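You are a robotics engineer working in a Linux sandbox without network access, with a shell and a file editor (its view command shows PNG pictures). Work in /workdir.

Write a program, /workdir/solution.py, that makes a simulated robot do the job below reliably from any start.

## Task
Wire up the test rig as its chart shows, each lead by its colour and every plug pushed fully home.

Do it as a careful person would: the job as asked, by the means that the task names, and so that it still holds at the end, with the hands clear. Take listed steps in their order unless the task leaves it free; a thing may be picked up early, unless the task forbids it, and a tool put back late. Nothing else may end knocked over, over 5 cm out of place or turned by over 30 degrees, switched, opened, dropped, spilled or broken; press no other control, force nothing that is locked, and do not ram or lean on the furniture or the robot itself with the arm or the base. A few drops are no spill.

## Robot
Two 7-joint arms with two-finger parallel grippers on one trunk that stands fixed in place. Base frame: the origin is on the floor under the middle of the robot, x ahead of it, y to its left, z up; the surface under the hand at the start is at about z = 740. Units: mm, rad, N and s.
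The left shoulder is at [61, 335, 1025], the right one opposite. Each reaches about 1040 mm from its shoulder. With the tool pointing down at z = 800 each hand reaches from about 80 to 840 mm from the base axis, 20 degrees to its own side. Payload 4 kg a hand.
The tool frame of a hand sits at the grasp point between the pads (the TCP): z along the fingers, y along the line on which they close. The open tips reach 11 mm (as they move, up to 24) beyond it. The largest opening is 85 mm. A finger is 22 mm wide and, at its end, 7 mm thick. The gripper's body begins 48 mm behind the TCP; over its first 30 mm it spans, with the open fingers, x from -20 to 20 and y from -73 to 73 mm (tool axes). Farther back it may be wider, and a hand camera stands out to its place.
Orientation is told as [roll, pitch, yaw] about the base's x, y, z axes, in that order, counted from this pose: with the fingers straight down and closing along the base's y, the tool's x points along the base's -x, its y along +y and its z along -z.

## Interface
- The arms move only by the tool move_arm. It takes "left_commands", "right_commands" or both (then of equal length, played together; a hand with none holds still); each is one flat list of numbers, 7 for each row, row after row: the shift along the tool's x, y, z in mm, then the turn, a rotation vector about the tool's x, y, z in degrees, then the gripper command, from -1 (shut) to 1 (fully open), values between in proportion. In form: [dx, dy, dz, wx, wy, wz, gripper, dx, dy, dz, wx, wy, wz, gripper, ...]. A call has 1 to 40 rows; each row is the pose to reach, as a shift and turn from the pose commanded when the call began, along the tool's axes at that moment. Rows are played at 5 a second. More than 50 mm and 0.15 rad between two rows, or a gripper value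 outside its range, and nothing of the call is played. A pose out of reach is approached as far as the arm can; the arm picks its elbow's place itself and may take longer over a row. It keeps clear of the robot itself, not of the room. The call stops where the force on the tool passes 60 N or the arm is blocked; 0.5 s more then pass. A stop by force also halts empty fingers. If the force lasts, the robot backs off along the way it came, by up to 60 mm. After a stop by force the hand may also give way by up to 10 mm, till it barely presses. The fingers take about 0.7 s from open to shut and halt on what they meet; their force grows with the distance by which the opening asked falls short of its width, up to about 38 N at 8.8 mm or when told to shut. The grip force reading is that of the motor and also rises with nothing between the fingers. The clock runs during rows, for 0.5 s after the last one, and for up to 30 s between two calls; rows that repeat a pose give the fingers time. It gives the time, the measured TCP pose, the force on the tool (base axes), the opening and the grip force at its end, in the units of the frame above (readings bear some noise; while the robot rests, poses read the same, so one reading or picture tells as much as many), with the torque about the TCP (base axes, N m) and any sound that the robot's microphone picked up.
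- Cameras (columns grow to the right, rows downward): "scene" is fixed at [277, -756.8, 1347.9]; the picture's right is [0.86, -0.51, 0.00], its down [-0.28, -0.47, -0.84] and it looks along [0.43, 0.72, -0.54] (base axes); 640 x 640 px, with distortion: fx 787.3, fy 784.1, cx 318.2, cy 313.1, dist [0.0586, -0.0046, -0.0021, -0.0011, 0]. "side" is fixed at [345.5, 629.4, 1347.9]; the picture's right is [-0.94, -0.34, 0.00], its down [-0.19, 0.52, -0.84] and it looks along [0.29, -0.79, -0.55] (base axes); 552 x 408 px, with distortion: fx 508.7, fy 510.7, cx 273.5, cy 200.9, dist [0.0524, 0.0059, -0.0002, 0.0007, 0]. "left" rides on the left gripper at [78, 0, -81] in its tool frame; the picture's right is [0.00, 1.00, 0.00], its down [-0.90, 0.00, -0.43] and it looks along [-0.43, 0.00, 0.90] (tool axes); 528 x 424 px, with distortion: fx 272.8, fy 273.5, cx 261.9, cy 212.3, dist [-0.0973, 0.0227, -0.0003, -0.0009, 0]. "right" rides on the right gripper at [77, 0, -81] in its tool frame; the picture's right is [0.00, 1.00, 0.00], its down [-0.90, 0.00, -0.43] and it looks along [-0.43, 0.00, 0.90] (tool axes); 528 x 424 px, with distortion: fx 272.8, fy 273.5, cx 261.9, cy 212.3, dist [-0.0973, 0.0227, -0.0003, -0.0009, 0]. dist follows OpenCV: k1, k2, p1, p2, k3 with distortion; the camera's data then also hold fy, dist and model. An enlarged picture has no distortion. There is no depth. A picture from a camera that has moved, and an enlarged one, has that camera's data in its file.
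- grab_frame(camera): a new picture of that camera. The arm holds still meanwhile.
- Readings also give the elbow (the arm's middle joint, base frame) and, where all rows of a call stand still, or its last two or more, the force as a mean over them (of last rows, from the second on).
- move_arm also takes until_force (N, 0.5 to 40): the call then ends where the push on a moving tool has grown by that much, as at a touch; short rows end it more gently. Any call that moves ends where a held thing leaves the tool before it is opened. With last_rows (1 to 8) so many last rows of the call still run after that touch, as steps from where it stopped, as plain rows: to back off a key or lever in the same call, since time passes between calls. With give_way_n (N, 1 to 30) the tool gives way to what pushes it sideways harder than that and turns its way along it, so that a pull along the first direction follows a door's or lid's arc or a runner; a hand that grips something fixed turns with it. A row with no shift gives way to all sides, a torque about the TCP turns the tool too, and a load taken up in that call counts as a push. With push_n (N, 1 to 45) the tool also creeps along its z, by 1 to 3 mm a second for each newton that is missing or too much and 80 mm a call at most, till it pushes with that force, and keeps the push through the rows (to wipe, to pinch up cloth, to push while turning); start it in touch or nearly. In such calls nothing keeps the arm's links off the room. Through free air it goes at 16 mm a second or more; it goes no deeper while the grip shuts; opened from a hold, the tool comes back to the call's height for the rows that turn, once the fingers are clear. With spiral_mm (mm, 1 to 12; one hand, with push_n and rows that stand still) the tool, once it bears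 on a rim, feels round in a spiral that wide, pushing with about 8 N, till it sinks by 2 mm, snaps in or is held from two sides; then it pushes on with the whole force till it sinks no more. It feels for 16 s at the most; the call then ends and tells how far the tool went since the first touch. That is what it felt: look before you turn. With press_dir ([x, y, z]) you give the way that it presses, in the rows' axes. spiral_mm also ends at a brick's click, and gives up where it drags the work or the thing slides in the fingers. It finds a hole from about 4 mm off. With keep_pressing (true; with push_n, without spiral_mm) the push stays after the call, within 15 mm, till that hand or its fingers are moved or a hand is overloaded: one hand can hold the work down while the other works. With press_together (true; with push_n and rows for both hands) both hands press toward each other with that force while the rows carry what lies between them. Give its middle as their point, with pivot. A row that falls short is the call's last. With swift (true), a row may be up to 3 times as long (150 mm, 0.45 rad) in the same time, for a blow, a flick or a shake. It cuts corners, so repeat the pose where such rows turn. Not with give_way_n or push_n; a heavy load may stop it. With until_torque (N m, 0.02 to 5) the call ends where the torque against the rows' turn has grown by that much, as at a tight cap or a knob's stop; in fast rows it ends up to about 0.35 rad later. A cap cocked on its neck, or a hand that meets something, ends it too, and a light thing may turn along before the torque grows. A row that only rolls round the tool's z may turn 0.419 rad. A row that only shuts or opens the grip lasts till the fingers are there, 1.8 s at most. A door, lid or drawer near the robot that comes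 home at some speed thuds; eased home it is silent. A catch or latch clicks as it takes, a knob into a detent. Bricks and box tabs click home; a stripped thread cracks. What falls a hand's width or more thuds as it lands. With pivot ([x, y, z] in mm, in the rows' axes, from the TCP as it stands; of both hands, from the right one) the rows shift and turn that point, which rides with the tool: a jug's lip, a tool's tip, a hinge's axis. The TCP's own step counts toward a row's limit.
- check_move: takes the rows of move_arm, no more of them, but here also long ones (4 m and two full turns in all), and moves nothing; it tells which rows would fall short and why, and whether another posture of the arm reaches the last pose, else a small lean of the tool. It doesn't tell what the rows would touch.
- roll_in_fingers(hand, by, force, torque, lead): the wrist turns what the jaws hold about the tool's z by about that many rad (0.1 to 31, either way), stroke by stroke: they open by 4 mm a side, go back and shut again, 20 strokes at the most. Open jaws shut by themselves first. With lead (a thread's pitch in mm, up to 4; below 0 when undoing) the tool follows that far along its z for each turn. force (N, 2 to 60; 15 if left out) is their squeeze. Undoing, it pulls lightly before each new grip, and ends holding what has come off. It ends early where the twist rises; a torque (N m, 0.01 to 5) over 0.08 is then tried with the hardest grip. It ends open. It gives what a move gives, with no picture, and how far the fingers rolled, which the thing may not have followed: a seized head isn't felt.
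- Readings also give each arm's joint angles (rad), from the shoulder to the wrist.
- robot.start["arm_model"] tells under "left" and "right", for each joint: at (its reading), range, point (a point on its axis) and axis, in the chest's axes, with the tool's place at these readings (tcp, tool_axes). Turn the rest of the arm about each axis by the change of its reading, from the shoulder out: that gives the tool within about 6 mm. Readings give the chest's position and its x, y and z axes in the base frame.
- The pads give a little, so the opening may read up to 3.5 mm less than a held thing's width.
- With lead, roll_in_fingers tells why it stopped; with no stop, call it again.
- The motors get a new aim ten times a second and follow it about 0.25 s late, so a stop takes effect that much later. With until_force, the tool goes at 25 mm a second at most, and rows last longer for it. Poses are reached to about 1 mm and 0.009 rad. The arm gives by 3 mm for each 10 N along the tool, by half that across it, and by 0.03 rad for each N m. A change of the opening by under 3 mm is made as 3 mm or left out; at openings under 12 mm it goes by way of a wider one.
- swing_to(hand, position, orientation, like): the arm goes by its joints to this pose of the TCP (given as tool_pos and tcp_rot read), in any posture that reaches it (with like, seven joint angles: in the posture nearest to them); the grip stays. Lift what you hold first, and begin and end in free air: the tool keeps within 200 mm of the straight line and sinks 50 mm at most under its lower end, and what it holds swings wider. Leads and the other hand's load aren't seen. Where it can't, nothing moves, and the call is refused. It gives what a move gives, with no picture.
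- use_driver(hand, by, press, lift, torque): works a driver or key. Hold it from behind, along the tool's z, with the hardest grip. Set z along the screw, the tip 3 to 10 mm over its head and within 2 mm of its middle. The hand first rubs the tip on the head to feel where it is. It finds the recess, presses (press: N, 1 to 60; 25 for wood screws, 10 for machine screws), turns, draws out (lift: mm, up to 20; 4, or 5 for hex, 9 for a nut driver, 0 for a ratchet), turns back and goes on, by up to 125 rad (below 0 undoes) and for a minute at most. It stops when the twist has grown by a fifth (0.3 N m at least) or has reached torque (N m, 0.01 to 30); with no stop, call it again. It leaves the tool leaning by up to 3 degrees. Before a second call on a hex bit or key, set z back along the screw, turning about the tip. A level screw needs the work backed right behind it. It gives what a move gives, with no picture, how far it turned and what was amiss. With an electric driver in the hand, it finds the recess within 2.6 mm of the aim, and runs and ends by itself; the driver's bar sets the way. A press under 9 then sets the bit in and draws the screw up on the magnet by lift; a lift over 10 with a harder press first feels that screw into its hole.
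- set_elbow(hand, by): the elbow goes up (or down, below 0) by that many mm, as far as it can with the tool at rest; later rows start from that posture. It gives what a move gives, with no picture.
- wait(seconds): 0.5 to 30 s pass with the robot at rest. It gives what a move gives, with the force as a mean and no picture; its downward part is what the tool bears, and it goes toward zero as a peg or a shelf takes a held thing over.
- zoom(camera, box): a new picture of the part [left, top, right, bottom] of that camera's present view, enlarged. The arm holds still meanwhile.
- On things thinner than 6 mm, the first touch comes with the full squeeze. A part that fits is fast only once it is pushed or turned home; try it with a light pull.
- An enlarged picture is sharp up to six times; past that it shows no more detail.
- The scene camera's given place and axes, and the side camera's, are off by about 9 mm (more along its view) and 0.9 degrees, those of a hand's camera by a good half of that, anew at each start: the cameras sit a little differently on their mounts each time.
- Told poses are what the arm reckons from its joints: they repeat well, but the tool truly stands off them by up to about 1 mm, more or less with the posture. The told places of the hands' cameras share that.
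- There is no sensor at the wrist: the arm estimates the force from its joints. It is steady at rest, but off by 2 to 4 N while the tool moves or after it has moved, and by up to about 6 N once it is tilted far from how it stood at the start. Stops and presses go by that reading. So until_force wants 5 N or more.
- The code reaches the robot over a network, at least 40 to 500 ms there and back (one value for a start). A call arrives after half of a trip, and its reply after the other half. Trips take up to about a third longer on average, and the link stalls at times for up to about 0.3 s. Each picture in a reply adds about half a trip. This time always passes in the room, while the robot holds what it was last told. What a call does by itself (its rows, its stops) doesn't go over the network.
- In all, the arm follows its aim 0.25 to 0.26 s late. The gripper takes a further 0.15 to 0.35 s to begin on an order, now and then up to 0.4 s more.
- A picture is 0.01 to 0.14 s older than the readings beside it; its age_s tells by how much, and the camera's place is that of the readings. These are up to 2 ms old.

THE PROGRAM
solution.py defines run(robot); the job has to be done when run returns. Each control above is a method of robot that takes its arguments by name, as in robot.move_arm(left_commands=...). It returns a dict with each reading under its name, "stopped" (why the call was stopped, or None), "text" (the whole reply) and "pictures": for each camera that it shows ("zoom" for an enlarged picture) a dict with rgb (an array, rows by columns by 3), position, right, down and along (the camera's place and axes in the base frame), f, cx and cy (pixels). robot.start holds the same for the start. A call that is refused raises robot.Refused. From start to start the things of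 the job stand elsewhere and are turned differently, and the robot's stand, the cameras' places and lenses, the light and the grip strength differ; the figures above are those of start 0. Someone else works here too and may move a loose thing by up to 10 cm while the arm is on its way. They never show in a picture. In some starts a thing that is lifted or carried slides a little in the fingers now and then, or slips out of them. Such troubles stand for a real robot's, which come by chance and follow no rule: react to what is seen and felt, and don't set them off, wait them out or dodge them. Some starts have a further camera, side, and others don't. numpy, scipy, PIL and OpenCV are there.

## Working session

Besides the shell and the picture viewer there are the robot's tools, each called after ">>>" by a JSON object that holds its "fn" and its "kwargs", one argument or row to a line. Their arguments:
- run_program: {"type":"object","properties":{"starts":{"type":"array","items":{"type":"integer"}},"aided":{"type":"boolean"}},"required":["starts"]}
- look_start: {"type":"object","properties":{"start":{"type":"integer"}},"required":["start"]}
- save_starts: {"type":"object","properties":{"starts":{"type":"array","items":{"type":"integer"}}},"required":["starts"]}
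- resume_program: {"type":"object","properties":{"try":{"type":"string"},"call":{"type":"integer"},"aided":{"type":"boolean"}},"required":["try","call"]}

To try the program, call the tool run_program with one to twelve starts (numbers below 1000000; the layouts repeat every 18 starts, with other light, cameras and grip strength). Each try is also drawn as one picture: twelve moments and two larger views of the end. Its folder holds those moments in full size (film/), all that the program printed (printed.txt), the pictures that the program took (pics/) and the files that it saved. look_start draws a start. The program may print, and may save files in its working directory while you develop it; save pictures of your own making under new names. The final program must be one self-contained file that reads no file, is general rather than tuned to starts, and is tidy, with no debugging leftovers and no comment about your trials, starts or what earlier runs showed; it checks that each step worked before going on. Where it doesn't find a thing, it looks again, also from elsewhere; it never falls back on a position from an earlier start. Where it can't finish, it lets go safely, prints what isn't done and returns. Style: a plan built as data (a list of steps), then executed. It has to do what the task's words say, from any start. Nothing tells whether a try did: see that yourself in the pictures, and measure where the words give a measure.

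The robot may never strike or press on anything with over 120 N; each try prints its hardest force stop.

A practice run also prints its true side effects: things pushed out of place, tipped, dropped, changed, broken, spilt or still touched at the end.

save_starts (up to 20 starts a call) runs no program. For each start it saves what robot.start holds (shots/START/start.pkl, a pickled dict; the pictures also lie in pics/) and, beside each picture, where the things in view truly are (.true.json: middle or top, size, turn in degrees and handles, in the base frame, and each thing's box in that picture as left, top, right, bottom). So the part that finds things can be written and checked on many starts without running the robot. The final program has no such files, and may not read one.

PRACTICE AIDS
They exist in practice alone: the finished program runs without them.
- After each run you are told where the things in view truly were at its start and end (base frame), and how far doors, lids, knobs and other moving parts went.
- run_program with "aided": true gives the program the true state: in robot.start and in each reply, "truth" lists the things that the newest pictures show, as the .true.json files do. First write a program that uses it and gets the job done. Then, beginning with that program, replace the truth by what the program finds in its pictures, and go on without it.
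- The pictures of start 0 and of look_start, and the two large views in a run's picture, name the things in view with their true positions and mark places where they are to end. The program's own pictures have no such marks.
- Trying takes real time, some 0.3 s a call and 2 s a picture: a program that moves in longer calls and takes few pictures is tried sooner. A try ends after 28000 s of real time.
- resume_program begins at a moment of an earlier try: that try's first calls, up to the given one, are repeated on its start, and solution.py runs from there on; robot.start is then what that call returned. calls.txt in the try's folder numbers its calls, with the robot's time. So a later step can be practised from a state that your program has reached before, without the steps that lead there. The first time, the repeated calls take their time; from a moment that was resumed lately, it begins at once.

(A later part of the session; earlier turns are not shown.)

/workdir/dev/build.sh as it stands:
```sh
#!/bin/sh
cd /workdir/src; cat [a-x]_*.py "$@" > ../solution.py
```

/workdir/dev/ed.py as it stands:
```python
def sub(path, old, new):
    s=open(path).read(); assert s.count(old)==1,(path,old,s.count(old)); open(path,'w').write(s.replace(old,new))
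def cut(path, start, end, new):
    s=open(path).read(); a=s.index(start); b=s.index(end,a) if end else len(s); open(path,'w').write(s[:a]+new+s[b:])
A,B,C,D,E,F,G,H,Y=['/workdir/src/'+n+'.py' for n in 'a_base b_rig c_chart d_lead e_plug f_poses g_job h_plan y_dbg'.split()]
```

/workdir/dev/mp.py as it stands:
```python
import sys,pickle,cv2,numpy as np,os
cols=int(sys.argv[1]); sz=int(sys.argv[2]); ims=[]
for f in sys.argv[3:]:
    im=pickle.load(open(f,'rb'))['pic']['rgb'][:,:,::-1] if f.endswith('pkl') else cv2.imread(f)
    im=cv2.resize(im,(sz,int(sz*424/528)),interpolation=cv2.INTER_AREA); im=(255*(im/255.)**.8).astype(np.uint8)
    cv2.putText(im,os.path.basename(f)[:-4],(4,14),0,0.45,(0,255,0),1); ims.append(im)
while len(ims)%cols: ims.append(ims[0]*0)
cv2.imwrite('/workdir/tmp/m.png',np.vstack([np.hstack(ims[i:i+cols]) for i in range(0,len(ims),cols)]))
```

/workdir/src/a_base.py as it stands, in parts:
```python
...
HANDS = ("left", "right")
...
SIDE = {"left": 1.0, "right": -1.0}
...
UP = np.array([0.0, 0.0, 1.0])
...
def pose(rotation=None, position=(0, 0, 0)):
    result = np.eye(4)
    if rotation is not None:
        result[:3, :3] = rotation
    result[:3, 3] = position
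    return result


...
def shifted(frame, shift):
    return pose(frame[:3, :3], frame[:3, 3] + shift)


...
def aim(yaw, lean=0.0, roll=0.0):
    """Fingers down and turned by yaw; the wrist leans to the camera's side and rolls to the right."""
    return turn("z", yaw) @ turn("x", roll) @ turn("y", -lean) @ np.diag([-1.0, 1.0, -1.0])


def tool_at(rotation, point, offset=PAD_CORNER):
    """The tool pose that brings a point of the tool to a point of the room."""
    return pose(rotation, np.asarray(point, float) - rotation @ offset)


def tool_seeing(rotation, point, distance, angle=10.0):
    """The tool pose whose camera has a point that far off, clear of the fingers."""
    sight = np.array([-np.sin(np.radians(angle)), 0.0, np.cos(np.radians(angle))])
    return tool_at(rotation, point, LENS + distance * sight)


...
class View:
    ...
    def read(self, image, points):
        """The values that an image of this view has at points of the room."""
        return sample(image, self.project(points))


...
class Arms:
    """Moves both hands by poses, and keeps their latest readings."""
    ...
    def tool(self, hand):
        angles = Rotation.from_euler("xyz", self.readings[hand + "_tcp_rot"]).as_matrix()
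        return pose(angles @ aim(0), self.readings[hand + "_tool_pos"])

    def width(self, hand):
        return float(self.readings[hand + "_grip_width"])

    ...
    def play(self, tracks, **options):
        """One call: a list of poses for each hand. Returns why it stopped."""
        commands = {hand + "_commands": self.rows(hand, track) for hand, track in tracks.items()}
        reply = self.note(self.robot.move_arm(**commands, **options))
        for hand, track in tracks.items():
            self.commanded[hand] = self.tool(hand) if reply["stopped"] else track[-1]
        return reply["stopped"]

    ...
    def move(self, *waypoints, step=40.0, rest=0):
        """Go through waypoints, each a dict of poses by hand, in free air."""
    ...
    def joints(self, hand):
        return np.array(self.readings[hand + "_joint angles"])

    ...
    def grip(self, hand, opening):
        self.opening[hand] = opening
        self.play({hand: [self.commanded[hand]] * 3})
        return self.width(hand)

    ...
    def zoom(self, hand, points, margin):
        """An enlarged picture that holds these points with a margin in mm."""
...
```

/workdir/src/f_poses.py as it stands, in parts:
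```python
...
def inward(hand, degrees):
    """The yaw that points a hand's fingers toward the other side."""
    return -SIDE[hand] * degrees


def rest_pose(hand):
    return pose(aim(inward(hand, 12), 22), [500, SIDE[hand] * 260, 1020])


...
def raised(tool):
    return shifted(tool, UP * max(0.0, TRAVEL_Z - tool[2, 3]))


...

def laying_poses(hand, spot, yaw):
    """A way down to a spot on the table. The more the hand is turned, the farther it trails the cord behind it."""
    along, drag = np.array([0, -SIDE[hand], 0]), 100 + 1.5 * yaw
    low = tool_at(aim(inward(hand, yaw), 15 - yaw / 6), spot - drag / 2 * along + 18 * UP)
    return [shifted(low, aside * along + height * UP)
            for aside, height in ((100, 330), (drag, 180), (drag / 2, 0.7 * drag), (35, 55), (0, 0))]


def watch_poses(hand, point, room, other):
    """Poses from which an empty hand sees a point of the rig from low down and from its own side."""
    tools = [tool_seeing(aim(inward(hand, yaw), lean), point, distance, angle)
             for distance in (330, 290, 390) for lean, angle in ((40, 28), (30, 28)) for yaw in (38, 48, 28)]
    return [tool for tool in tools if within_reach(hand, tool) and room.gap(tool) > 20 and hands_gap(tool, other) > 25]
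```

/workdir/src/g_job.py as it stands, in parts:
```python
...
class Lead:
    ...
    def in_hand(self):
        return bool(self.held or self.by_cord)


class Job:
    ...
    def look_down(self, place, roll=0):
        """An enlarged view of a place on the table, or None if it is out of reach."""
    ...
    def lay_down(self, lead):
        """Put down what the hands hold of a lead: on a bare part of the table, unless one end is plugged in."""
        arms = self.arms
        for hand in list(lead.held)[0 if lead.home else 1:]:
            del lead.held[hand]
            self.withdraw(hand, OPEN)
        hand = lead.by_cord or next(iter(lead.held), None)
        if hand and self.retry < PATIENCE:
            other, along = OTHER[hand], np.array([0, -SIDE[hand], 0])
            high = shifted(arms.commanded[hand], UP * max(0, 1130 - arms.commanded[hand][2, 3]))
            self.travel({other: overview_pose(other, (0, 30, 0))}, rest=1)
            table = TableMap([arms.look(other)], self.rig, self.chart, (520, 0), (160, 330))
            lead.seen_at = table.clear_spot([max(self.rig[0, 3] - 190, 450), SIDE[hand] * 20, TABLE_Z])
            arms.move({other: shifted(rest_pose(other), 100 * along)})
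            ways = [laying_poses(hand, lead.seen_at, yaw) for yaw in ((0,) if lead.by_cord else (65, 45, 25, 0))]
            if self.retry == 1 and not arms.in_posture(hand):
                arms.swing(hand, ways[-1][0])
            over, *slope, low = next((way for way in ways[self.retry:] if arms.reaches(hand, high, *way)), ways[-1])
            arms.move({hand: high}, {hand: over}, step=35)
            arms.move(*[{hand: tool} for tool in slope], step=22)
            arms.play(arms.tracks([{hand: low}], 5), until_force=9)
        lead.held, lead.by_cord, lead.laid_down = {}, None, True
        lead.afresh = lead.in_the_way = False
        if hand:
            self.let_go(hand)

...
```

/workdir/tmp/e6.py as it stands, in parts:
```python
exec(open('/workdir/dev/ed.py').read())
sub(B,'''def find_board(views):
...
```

View /workdir/runs/038_start2005/film.png

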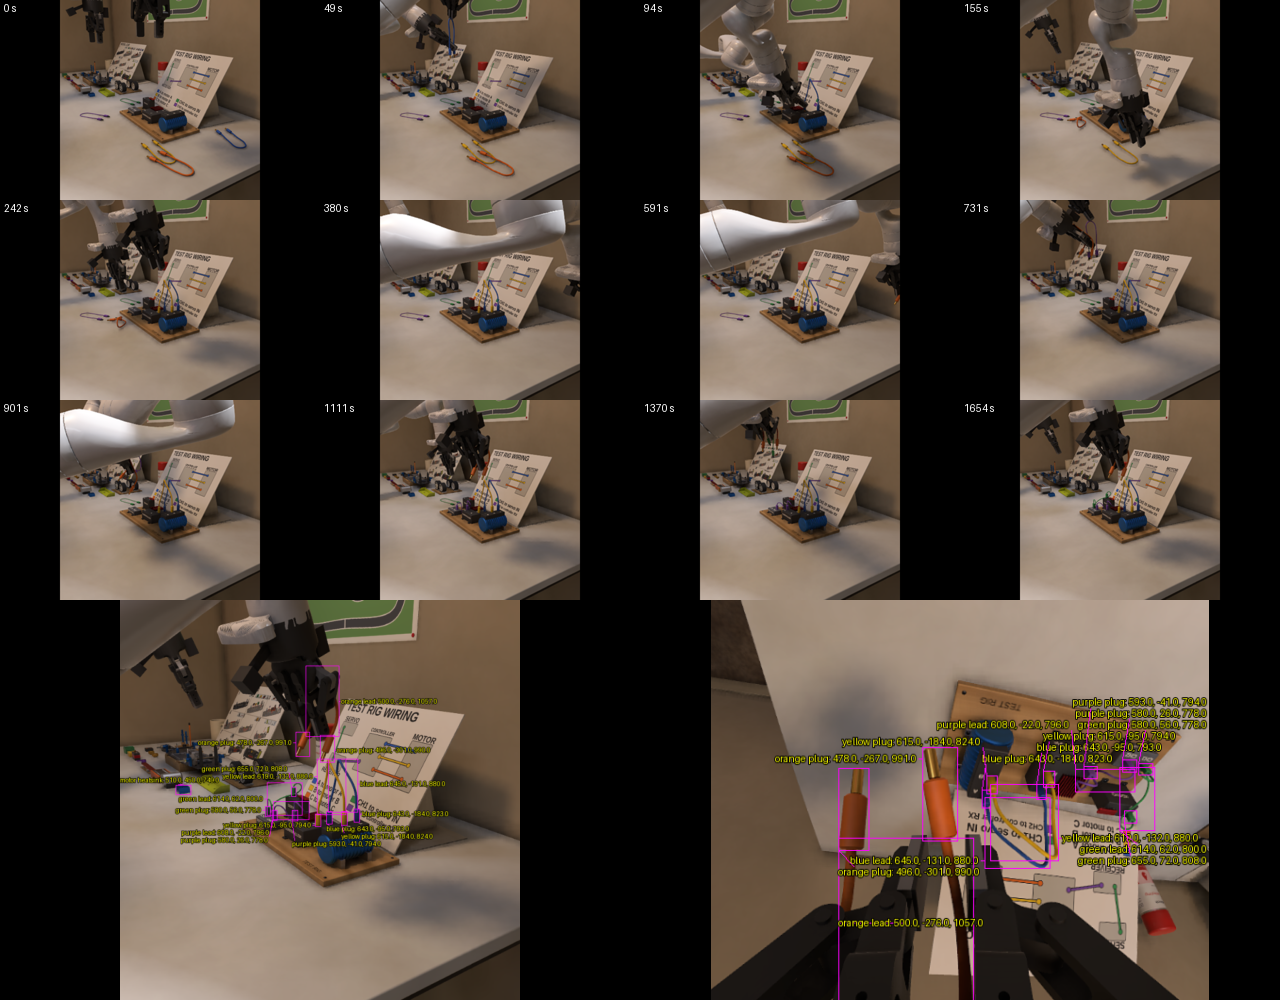

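```bash
cd /workdir; ls runs/038_start2005/pics | grep png | head -70 | tr '\n' ' '; sed -n 95,215p runs/038_start2005/calls.txt | tr '\n' ';'
```

```text
000_left.png 000_right.png 000_scene.png 000_side.png 005_left.png 006_right.png 008_zoom.png 009_zoom.png 011_zoom.png 012_zoom.png 015_zoom.png 016_zoom.png 018_zoom.png 019_zoom.png 023_left.png 024_right.png 028_zoom.png 031_zoom.png 043_zoom.png 046_zoom.png 056_zoom.png 059_zoom.png 065_zoom.png 066_zoom.png 067_zoom.png 068_zoom.png 071_zoom.png 074_zoom.png 075_zoom.png 097_zoom.png 098_zoom.png 1000_zoom.png 1003_zoom.png 1005_zoom.png 1008_zoom.png 1010_zoom.png 1013_zoom.png 1015_zoom.png 1018_zoom.png 1020_zoom.png 1023_zoom.png 1025_zoom.png 1028_zoom.png 1030_zoom.png 1033_zoom.png 1035_zoom.png 1039_zoom.png 1041_zoom.png 1044_zoom.png 1072_zoom.png 1077_right.png 1086_zoom.png 1089_zoom.png 1098_zoom.png 1101_zoom.png 1107_right.png 1116_zoom.png 1118_left.png 1119_right.png 1121_zoom.png 1123_zoom.png 1125_zoom.png 1127_zoom.png 1129_zoom.png 1131_zoom.png 1133_zoom.png 1135_zoom.png 1137_zoom.png 1139_left.png 1140_right.png 95 97.8 s move_arm;96 98.5 s move_arm;97 99.3 s move_arm;98 100.2 s move_arm;99 101.6 s move_arm;100 104.2 s move_arm;101 105.3 s move_arm;102 108.8 s move_arm;103 108.8 s zoom;104 110.7 s set_elbow;105 112.7 s move_arm;106 112.8 s zoom;107 113.1 s check_move;108 115.8 s move_arm;109 115.9 s zoom;110 116.9 s move_arm;111 119.7 s move_arm;112 120.6 s move_arm;113 122.2 s move_arm;114 124.7 s move_arm;115 127.0 s move_arm;116 128.6 s move_arm;117 128.6 s grab_frame;118 130.2 s move_arm;119 130.3 s check_move;120 132.4 s move_arm;121 136.5 s move_arm;122 139.9 s move_arm;123 141.6 s move_arm;124 142.8 s move_arm;125 145.6 s move_arm;126 145.6 s zoom;127 148.8 s move_arm;128 148.9 s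 zoom;129 151.7 s move_arm;130 151.7 s zoom;131 152.0 s check_move;132 154.7 s move_arm;133 154.8 s zoom;134 155.8 s move_arm;135 158.5 s move_arm;136 159.5 s move_arm;137 161.6 s move_arm;138 164.2 s move_arm;139 165.8 s move_arm;140 168.8 s move_arm;141 169.7 s move_arm;142 169.8 s zoom;143 170.5 s check_move;144 171.8 s move_arm;145 171.9 s zoom;146 172.2 s check_move;147 174.0 s move_arm;148 175.7 s move_arm;149 177.3 s move_arm;150 178.6 s move_arm;151 181.7 s move_arm;152 182.7 s move_arm;153 182.7 s zoom;154 183.3 s check_move;155 184.4 s move_arm;156 184.5 s zoom;157 184.8 s check_move;158 186.6 s move_arm;159 188.1 s move_arm;160 189.6 s move_arm;161 189.7 s zoom;162 189.8 s zoom;163 190.1 s zoom;164 190.2 s zoom;165 192.9 s move_arm;166 192.9 s zoom;167 194.2 s move_arm;168 195.3 s move_arm;169 195.4 s zoom;170 195.4 s zoom;171 196.7 s move_arm;172 197.4 s move_arm;173 198.9 s move_arm;174 199.7 s move_arm;175 200.6 s move_arm;176 201.3 s move_arm;177 202.1 s move_arm;178 202.8 s move_arm;179 203.6 s move_arm;180 204.5 s move_arm;181 206.1 s move_arm;182 208.7 s move_arm;183 209.7 s move_arm;184 209.7 s check_move;185 211.3 s move_arm;186 212.6 s move_arm;187 212.7 s zoom;188 212.8 s zoom;189 214.0 s move_arm;190 214.7 s move_arm;191 215.6 s move_arm;192 216.4 s move_arm;193 217.2 s move_arm;194 217.9 s move_arm;195 218.7 s move_arm;196 219.5 s move_arm;197 220.3 s move_arm;198 221.0 s move_arm;199 221.8 s move_arm;200 222.7 s move_arm;201 224.3 s move_arm;202 226.8 s move_arm;203 228.1 s move_arm;204 230.9 s move_arm;205 231.0 s zoom;206 232.4 s set_elbow;207 234.2 s move_arm;208 234.2 s zoom;209 236.1 s move_arm;210 236.2 s zoom;211 238.8 s move_arm;212 238.9 s grab_frame;213 238.9 s grab_frame;214 241.5 s move_arm;215 241.6 s zoom;
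```

```bash
cd /workdir; cd runs/038_start2005/pics; ls *.png | sort -n | awk -F_ '$1>=103 && $1<=380' | tr '\n' ' '; cd /workdir; sed -n 215,345p runs/038_start2005/calls.txt | grep -v "check_move" | tr '\n' ';'
```

```text
121_zoom.png 124_zoom.png 128_zoom.png 137_left.png 149_zoom.png 151_zoom.png 153_zoom.png 157_zoom.png 167_zoom.png 170_zoom.png 179_zoom.png 183_zoom.png 188_zoom.png 189_zoom.png 190_zoom.png 191_zoom.png 193_zoom.png 197_zoom.png 198_zoom.png 216_zoom.png 217_zoom.png 236_zoom.png 239_zoom.png 241_zoom.png 243_left.png 244_right.png 247_zoom.png 249_zoom.png 251_zoom.png 253_zoom.png 255_zoom.png 257_zoom.png 259_zoom.png 262_left.png 263_right.png 265_zoom.png 267_zoom.png 269_zoom.png 271_zoom.png 273_left.png 274_right.png 277_zoom.png 279_zoom.png 281_zoom.png 283_zoom.png 285_zoom.png 287_zoom.png 289_zoom.png 292_zoom.png 294_zoom.png 296_zoom.png 298_zoom.png 300_zoom.png 302_zoom.png 304_zoom.png 308_zoom.png 319_zoom.png 322_zoom.png 331_zoom.png 335_zoom.png 337_zoom.png 339_zoom.png 342_zoom.png 344_zoom.png 346_left.png 356_zoom.png 358_left.png 359_right.png 362_zoom.png 364_zoom.png 366_left.png 367_right.png 369_zoom.png 371_zoom.png 373_zoom.png 375_left.png 376_right.png 379_zoom.png 215 241.6 s zoom;216 243.4 s move_arm;217 243.5 s zoom;218 245.4 s move_arm;219 245.4 s zoom;220 247.5 s move_arm;221 247.5 s zoom;222 249.6 s move_arm;223 249.7 s zoom;224 251.6 s move_arm;225 251.6 s zoom;226 254.1 s move_arm;227 254.2 s zoom;228 257.6 s move_arm;229 257.6 s grab_frame;230 257.7 s grab_frame;231 260.8 s move_arm;232 260.8 s zoom;233 262.7 s move_arm;234 262.8 s zoom;235 264.6 s move_arm;236 264.7 s zoom;237 267.2 s move_arm;238 267.3 s zoom;239 270.2 s move_arm;240 270.2 s grab_frame;241 270.3 s grab_frame;242 272.9 s move_arm;243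 272.9 s zoom;244 274.8 s move_arm;245 274.9 s zoom;246 276.7 s move_arm;247 276.8 s zoom;248 278.9 s move_arm;249 278.9 s zoom;250 281.1 s move_arm;251 281.2 s zoom;252 283.1 s move_arm;253 283.1 s zoom;254 285.2 s move_arm;255 285.2 s zoom;256 287.3 s move_arm;257 287.4 s zoom;258 289.2 s move_arm;259 289.3 s zoom;260 291.1 s move_arm;261 291.2 s zoom;262 293.1 s move_arm;263 293.1 s zoom;264 295.0 s move_arm;265 295.1 s zoom;266 297.5 s move_arm;267 297.6 s zoom;268 300.4 s move_arm;269 300.4 s zoom;271 304.5 s move_arm;272 304.5 s zoom;273 305.6 s move_arm;274 308.1 s move_arm;275 309.1 s move_arm;276 310.8 s move_arm;277 313.4 s move_arm;278 315.1 s move_arm;279 317.1 s set_elbow;280 320.6 s move_arm;281 321.6 s move_arm;282 321.6 s zoom;284 324.6 s move_arm;285 324.6 s zoom;287 326.4 s set_elbow;288 328.3 s move_arm;289 330.0 s move_arm;290 331.6 s move_arm;291 332.7 s move_arm;292 336.1 s move_arm;293 337.1 s move_arm;294 337.1 s zoom;295 340.1 s move_arm;296 341.0 s move_arm;297 341.1 s zoom;298 342.6 s move_arm;299 342.6 s zoom;300 344.3 s move_arm;301 344.3 s zoom;302 347.8 s move_arm;303 348.7 s move_arm;304 348.8 s zoom;305 350.5 s move_arm;306 350.5 s zoom;307 354.3 s move_arm;308 354.4 s grab_frame;309 355.9 s move_arm;311 358.7 s move_arm;312 363.2 s move_arm;313 367.3 s move_arm;314 368.9 s move_arm;315 370.3 s move_arm;316 373.9 s move_arm;317 373.9 s zoom;318 376.6 s move_arm;319 376.6 s grab_frame;320 376.7 s grab_frame;321 380.0 s move_arm;322 380.0 s zoom;323 383.5 s move_arm;324 383.6 s zoom;325 386.8 s move_arm;326 386.9 s grab_frame;327 387.0 s grab_frame;328 390.1 s move_arm;329 390.1 s zoom;330 392.8 s move_arm;331 392.9 s zoom;332 394.7 s move_arm;333 394.8 s zoom;334 398.6 s move_arm;335 398.7 s grab_frame;336 398.8 s grab_frame;337 402.5 s move_arm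;338 402.5 s zoom;339 406.1 s move_arm;340 406.2 s zoom;341 408.8 s move_arm;342 408.9 s zoom;343 411.5 s move_arm;344 411.6 s grab_frame;345 411.7 s grab_frame;
```

```bash
cd /workdir; P=runs/038_start2005/pics; python3 dev/mp.py 5 380 $P/{124_zoom,128_zoom,137_left,236_zoom,239_zoom,241_zoom,300_zoom,302_zoom,304_zoom,308_zoom,319_zoom,322_zoom,331_zoom,335_zoom,337_zoom,339_zoom,342_zoom,344_zoom,346_left,359_right}.png
```

```text
(no output)
```

View /workdir/tmp/m.png

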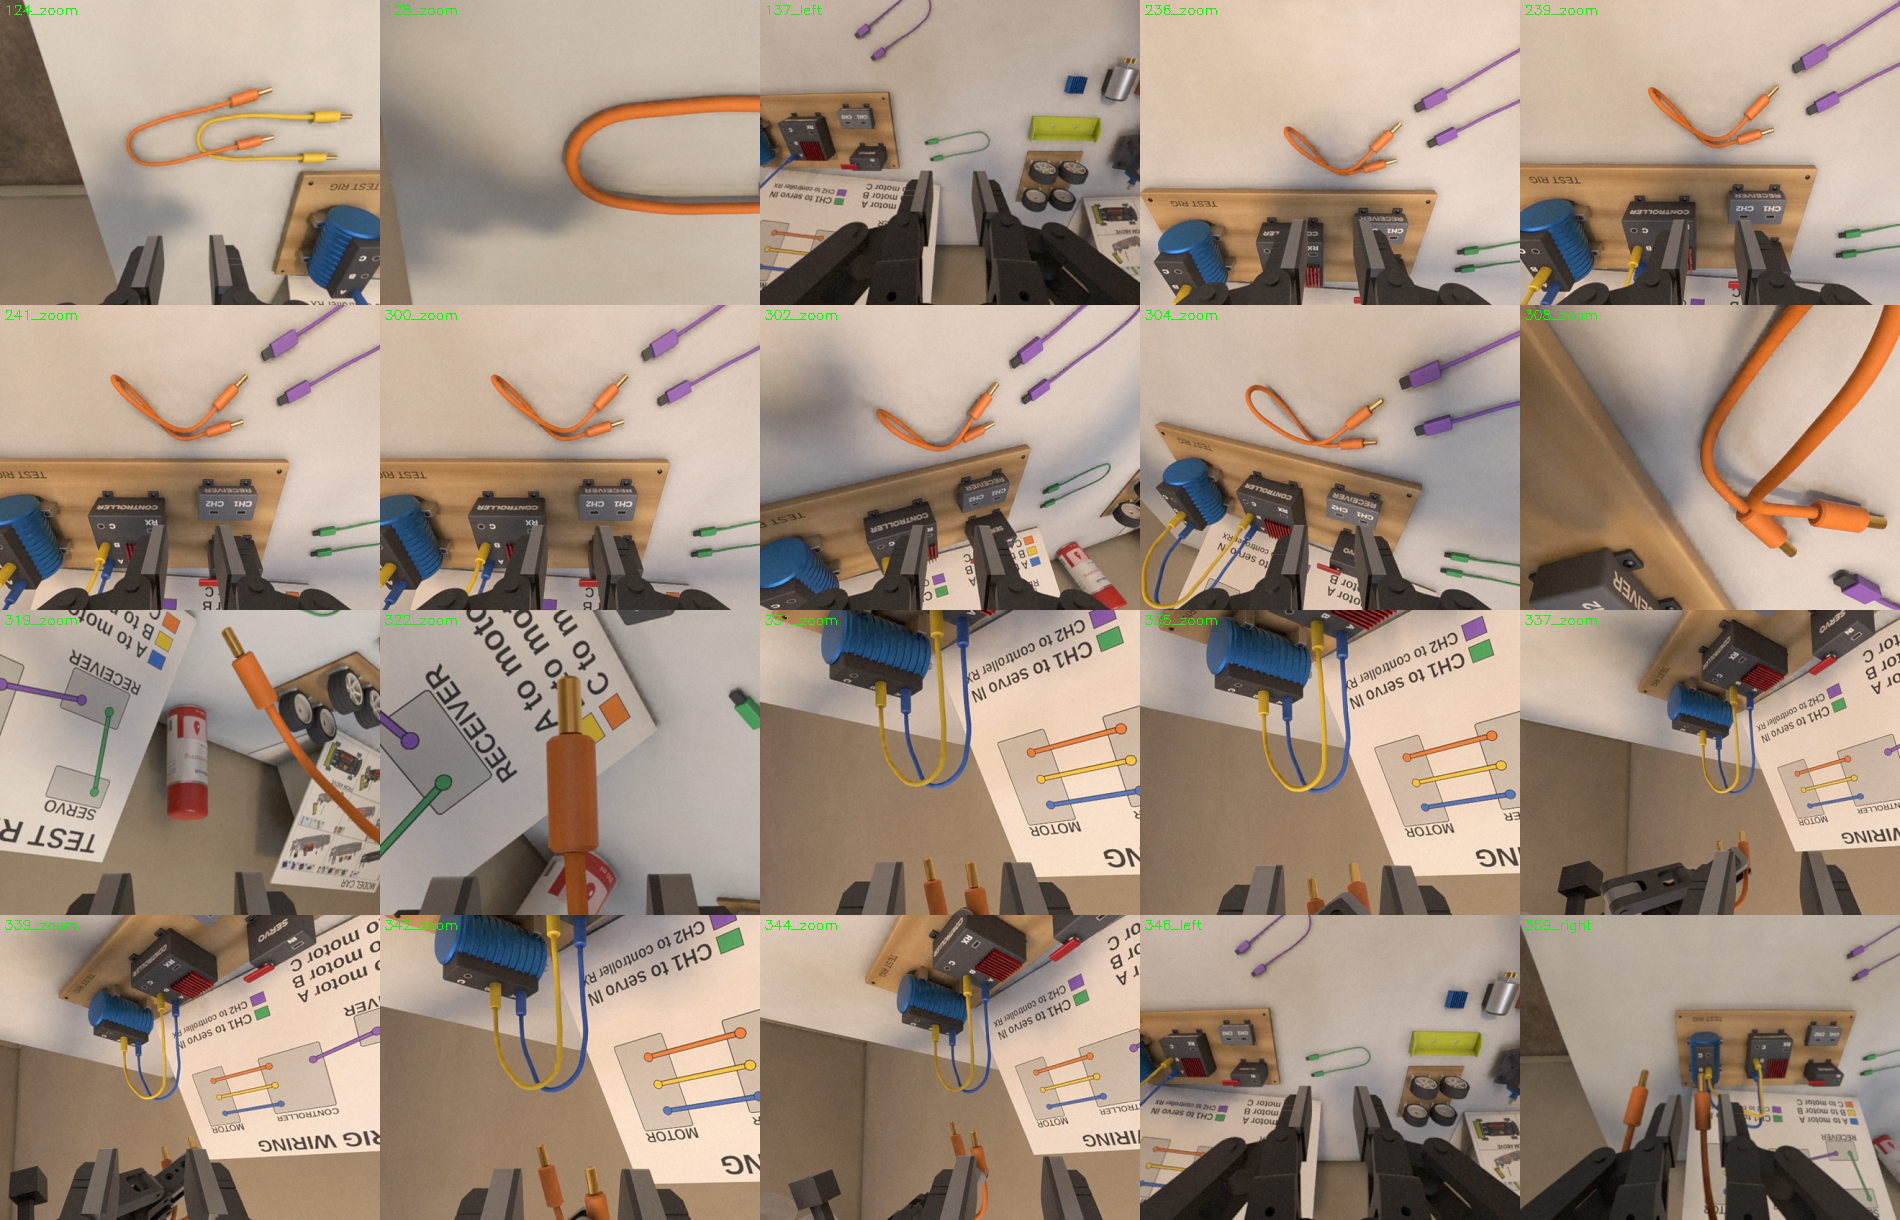

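```bash
cd /workdir; cat > src/z_shed.py <<'EOF'

def shots(robot, arms, point, cams=("scene", "side")):
    for cam in cams:
        try:
            p = robot.grab_frame(camera=cam)["pictures"][cam]
            d = point - np.array(p["position"])
            u = p["cx"] + p["f"] * (d @ p["right"]) / (d @ p["along"]); v = p["cy"] + p["f"] * (d @ p["down"]) / (d @ p["along"])
            H, W = p["rgb"].shape[:2]; r = int(p["f"] * 0.14)
            u = np.clip(u, r, W - r); v = np.clip(v, r, H - r)
            robot.zoom(camera=cam, box=[int(u - r), int(v - r), int(u + r), int(v + r)])
        except Exception as e:
            print(e)

def run(robot):
    arms = Arms(robot)
    for hand in HANDS:
        print(hand, arms.tool(hand).round(2), arms.width(hand))
    spot = np.array([460, -120, 870.])
    arms.move({"right": raised(arms.commanded["right"]), "left": rest_pose("left")}, {"right": pose(aim(0, 10), spot)}, rest=2)
    shots(robot, arms, spot + 30 * UP)
    arms.move({"left": tool_seeing(aim(-60, 50), spot + 30 * UP, 280, 15)}, rest=2)
    arms.zoom("left", spot + 30 * UP, 100)
    arms.move({"left": rest_pose("left")})
    arms.grip("right", 85)
    shots(robot, arms, spot + 30 * UP); print("open", arms.readings["text"][-200:])
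    arms.grip("right", 0)
    shots(robot, arms, spot + 30 * UP); print("shut", arms.readings["text"][-200:])
    arms.grip("right", 24)
    for lean, roll in ((-35, 0), (0, 45), (0, -45)):
        try:
            arms.move({"right": pose(aim(0, lean, roll), spot)}, rest=4)
        except Trouble as e: print(e)
        shots(robot, arms, spot + 30 * UP); print(lean, roll, [l for l in arms.readings["text"].splitlines() if "heard" in l])
EOF
sh dev/build.sh z_shed.py
```

```text
(no output)
```

>>> {"fn": "resume_program", "kwargs": {
  "try": "038_start2005",
  "call": 315
}}

```text
start 2005: the program ran to its end; ended at 398 s after 34 calls; force stops 0; side effects: rig orange lead is still touched; picture: runs/039_start2005/film.png
truly, at the start (base frame, mm): blue lead middle [752.0, -362.0, 743.0]; blue plug middle [753.0, -284.0, 745.0], turned -16.0 degrees; blue plug middle [793.0, -295.0, 745.0], turned -16.0 degrees; yellow lead middle [492.0, -306.0, 743.0]; yellow plug middle [471.0, -231.0, 745.0], turned 0.0 degrees; yellow plug middle [513.0, -231.0, 745.0], turned 1.0 degrees; orange lead middle [492.0, -378.0, 745.0]; orange plug middle [452.0, -310.0, 745.0], turned 16.0 degrees; orange plug middle [494.0, -300.0, 745.0], turned 13.0 degrees; green lead middle [639.0, 254.0, 742.0]; green plug middle [635.0, 180.0, 743.0], turned 14.0 degrees; green plug middle [675.0, 190.0, 743.0], turned 14.0 degrees; purple lead middle [410.0, 143.0, 742.0]; purple plug middle [429.0, 71.0, 743.0], turned 31.0 degrees; purple plug middle [465.0, 93.0, 743.0], turned 31.0 degrees
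truly, at the end (base frame, mm): blue lead middle [645.0, -131.0, 880.0]; blue plug middle [643.0, -184.0, 823.0], turned 17.0 degrees; blue plug middle [643.0, -95.0, 793.0], turned 57.0 degrees; yellow lead middle [619.0, -132.0, 880.0]; yellow plug middle [615.0, -184.0, 824.0], turned 11.0 degrees; yellow plug middle [615.0, -95.0, 794.0], turned 53.0 degrees; orange lead middle [489.0, -75.0, 894.0]; orange plug middle [471.0, -65.0, 824.0], turned -87.0 degrees; orange plug middle [476.0, -108.0, 833.0], turned -90.0 degrees; green lead middle [639.0, 254.0, 742.0]; green plug middle [635.0, 180.0, 743.0], turned 14.0 degrees; green plug middle [675.0, 190.0, 743.0], turned 14.0 degrees; purple lead middle [410.0, 143.0, 742.0]; purple plug middle [429.0, 71.0, 743.0], turned 31.0 degrees; purple plug middle [465.0, 93.0, 743.0], turned 31.0 degrees; motor heatsink middle [510.0, 450.0, 749.0], turned -90.0 degrees
left [[-9.1000e-01  2.1000e-01  3.7000e-01  5.0080e+02]
 [ 2.0000e-01  9.8000e-01 -7.0000e-02  3.6040e+02]
 [-3.7000e-01  0.0000e+00 -9.3000e-01  1.0206e+03]
 [ 0.0000e+00  0.0000e+00  0.0000e+00  1.0000e+00]] 25.6
right [[-4.200e-01 -9.100e-01  3.000e-02  4.561e+02]
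 [-9.100e-01  4.200e-01  6.000e-02 -1.139e+02]
 [-7.000e-02 -0.000e+00 -1.000e+00  8.307e+02]
 [ 0.000e+00  0.000e+00  0.000e+00  1.000e+00]] 25.9
open right_elbow: [407.1, -426.9, 1242.1]
right joints allow a turn about the tool's z of: [6.283, -1.571]
chest position: [0.1, 0.0, 1024.8]
chest axes: [[1.0, 0.0, 0.0], [0.0, 1.0, 0.0], [0.0, 0.0, 1.0]]
shut right_elbow: [407.1, -428.0, 1242.1]
right joints allow a turn about the tool's z of: [6.283, -1.571]
chest position: [0.1, 0.0, 1024.8]
chest axes: [[1.0, 0.0, 0.0], [0.0, 1.0, 0.0], [0.0, 0.0, 1.0]]
-35 0 []
0 45 []
0 -45 []
```

```bash
cd /workdir; python3 dev/mp.py 5 380 $(ls runs/039_start2005/pics/*zoom*.png)
```

```text
(no output)
```

View /workdir/tmp/m.png

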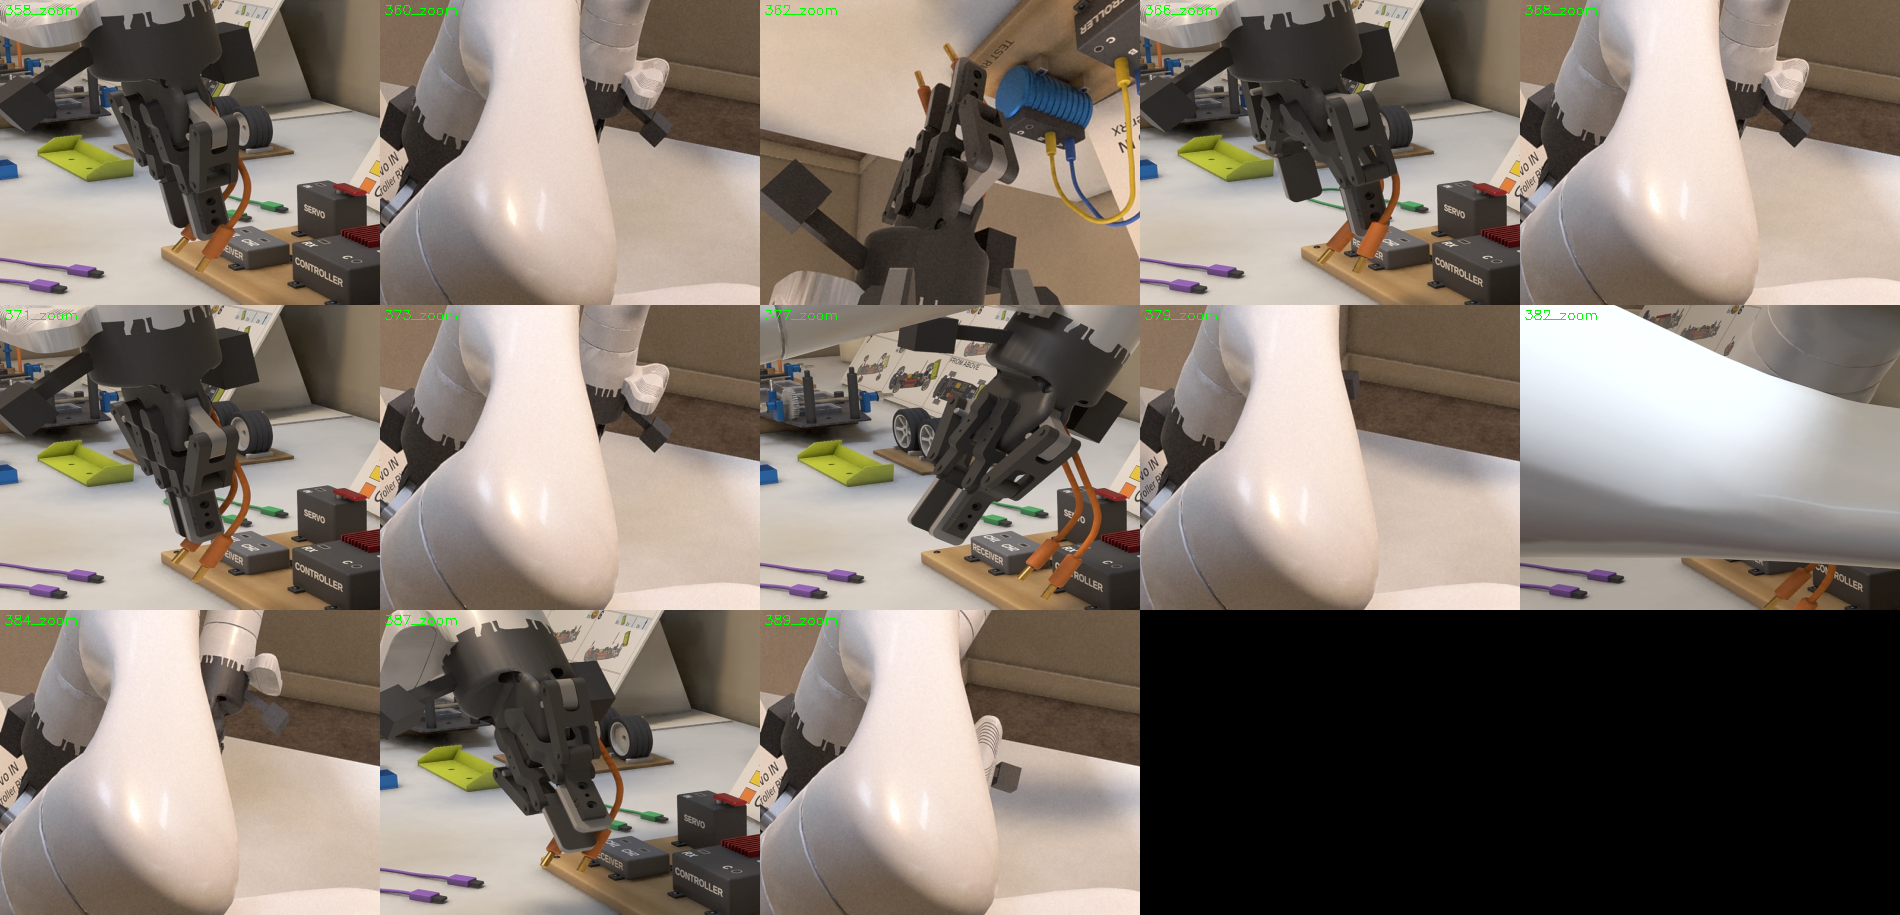

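```bash
cd /workdir; python3 - <<'EOF'
s=open('src/z_shed.py').read()
s=s[:s.index('def run')]+'''def run(robot):
    arms = Arms(robot)
    spot = np.array([450, -140, 900.])
    arms.move({"right": raised(arms.commanded["right"]), "left": rest_pose("left")}, {"right": pose(aim(0, 10), spot)}, rest=2)
    def heard(): return [l for l in arms.readings["text"].splitlines() if "heard" in l]
    for yaw, lean, roll in ((0, 0, 80), (0, 0, 0), (-70, -65, 0), (0, 0, 0), (0, 75, 0), (0, 0, 0), (0, 0, -60)):
        try:
            arms.move({"right": pose(aim(yaw, lean, roll), spot)}, rest=4)
        except Trouble as e: print(e)
        print(yaw, lean, roll, heard(), arms.joints("right"))
        if lean or roll: shots(robot, arms, spot + 30 * UP, ("scene",))
        t = arms.commanded["right"]
        if lean or roll:
            arms.play({"right": [shifted(t, 60 * UP), shifted(t, 60 * UP), t, t, shifted(t, 60 * UP), shifted(t, 60 * UP), t, t, t]}, swift=True)
            print("shake", heard()); shots(robot, arms, spot + 30 * UP, ("scene",))
'''
open('src/z_shed.py','w').write(s)
EOF
sh dev/build.sh z_shed.py
```

```text
(no output)
```

>>> {"fn": "resume_program", "kwargs": {
  "try": "038_start2005",
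  "call": 315
}}

```text
start 2005: the program ran to its end; ended at 408 s after 28 calls; force stops 0; side effects: rig orange a is still touched; rig orange lead is still touched; picture: runs/040_start2005/film.png
truly, at the start (base frame, mm): blue lead middle [752.0, -362.0, 743.0]; blue plug middle [753.0, -284.0, 745.0], turned -16.0 degrees; blue plug middle [793.0, -295.0, 745.0], turned -16.0 degrees; yellow lead middle [492.0, -306.0, 743.0]; yellow plug middle [471.0, -231.0, 745.0], turned 0.0 degrees; yellow plug middle [513.0, -231.0, 745.0], turned 1.0 degrees; orange lead middle [492.0, -378.0, 745.0]; orange plug middle [452.0, -310.0, 745.0], turned 16.0 degrees; orange plug middle [494.0, -300.0, 745.0], turned 13.0 degrees; green lead middle [639.0, 254.0, 742.0]; green plug middle [635.0, 180.0, 743.0], turned 14.0 degrees; green plug middle [675.0, 190.0, 743.0], turned 14.0 degrees; purple lead middle [410.0, 143.0, 742.0]; purple plug middle [429.0, 71.0, 743.0], turned 31.0 degrees; purple plug middle [465.0, 93.0, 743.0], turned 31.0 degrees
truly, at the end (base frame, mm): blue lead middle [645.0, -131.0, 880.0]; blue plug middle [643.0, -184.0, 823.0], turned 17.0 degrees; blue plug middle [643.0, -95.0, 793.0], turned 57.0 degrees; yellow lead middle [619.0, -132.0, 880.0]; yellow plug middle [615.0, -184.0, 824.0], turned 11.0 degrees; yellow plug middle [615.0, -95.0, 794.0], turned 53.0 degrees; orange lead middle [479.0, -105.0, 915.0]; orange plug middle [447.0, -161.0, 881.0], turned -59.0 degrees; orange plug middle [477.0, -130.0, 857.0], turned -65.0 degrees; green lead middle [639.0, 254.0, 742.0]; green plug middle [635.0, 180.0, 743.0], turned 14.0 degrees; green plug middle [675.0, 190.0, 743.0], turned 14.0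 degrees; purple lead middle [410.0, 143.0, 742.0]; purple plug middle [429.0, 71.0, 743.0], turned 31.0 degrees; purple plug middle [465.0, 93.0, 743.0], turned 31.0 degrees; motor heatsink middle [510.0, 450.0, 749.0], turned -90.0 degrees
0 0 80 [] [-1.011  2.049 -1.792  1.953  0.939  0.916  2.51 ]
shake []
0 0 0 [] [-0.304  0.988 -1.47   1.752  1.011  1.382  1.78 ]
-70 -65 0 [] [-0.808  1.51  -1.473  1.672  0.393  1.066  1.438]
shake []
0 0 0 [] [-0.305  0.983 -1.464  1.751  1.004  1.381  1.784]
0 75 0 [] [ 0.     0.773 -1.234  2.409  1.813  1.339  0.707]
shake []
0 0 0 [] [-0.298  0.972 -1.45   1.749  0.995  1.374  1.794]
0 0 -60 [] [ 0.579  1.108 -0.62   1.216  0.942  2.03   1.848]
shake []
```

```bash
cd /workdir; python3 dev/mp.py 4 380 $(ls runs/040_start2005/pics/*zoom*.png)
```

```text
(no output)
```

View /workdir/tmp/m.png

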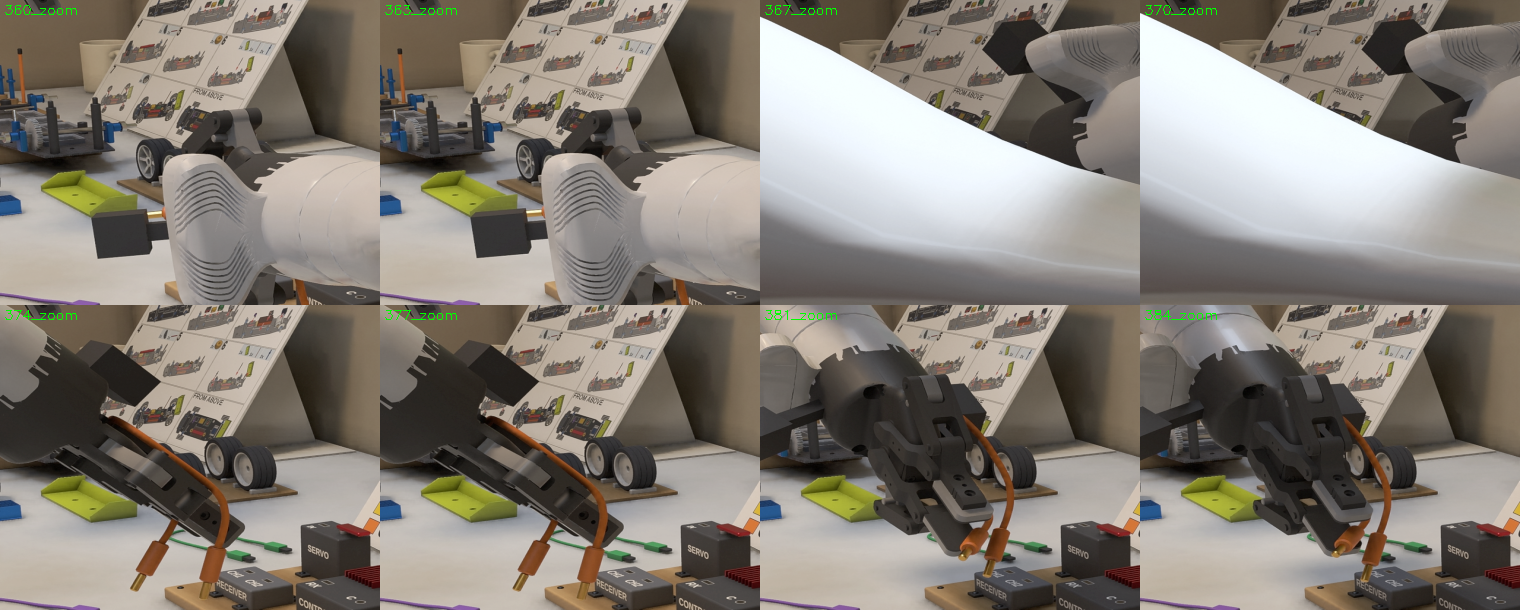

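```bash
cd /workdir; python3 - <<'EOF'
exec(open('/workdir/dev/ed.py').read())
cut(F,'def laying_poses(','def watch_poses(','''def laying_poses(hand, spot, yaw, length):
    """An arc down to a spot on the table, wide enough that a hanging length of cord trails and does not buckle."""
    along = np.array([0, -SIDE[hand], 0])
    low = tool_at(aim(inward(hand, yaw), 15 - yaw / 6), spot - length / 2 * along + 18 * UP)
    arc = [shifted(low, length * (aside * along + height * UP))
           for aside, height in ((1.25, 1.0), (0.65, 0.76), (0.2, 0.38), (0, 0))]
    return [shifted(low, length * along + 320 * UP)] + arc


''')
sub(G,'''            ways = [laying_poses(hand, lead.seen_at, yaw) for yaw in ((0,) if lead.by_cord else (65, 45, 25, 0))]
''','''            yaws, length = ((0,), 150) if lead.by_cord else ((65, 45, 25, 0), 185)
            ways = [laying_poses(hand, lead.seen_at, yaw, length) for yaw in yaws]
''')
EOF
cat > src/y_move.py <<'EOF'

def _wiring(self, _old=Job.read_wiring):
    _old(self)
    for lead in self.leads:
        lead.in_the_way = lead.colour in ('orange', 'blue', 'purple')
Job.read_wiring = _wiring
def _laid(self, lead, _old=Job.lay_down):
    _old(self, lead)
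    self.look_down(lead.seen_at)
    if not any(l.in_the_way for l in self.leads): raise KeyError('enough')
_laid.__name__ = 'lay_down'
Job.lay_down = _laid
def make_plan(job, _old=make_plan):
    way = [l for l in job.leads if l.in_the_way]
    if way and not job.upset and not any(l.in_hand() for l in job.leads): return [(Job.pick_up, way[-1]), (Job.lay_down, way[-1])]
    return _old(job)[:1] if not job.leads else _old(job)
def run(robot, _old=run):
    try: _old(robot)
    except KeyError: print('stopped')
EOF
sh dev/build.sh y_dbg.py y_move.py
```

```text
(no output)
```

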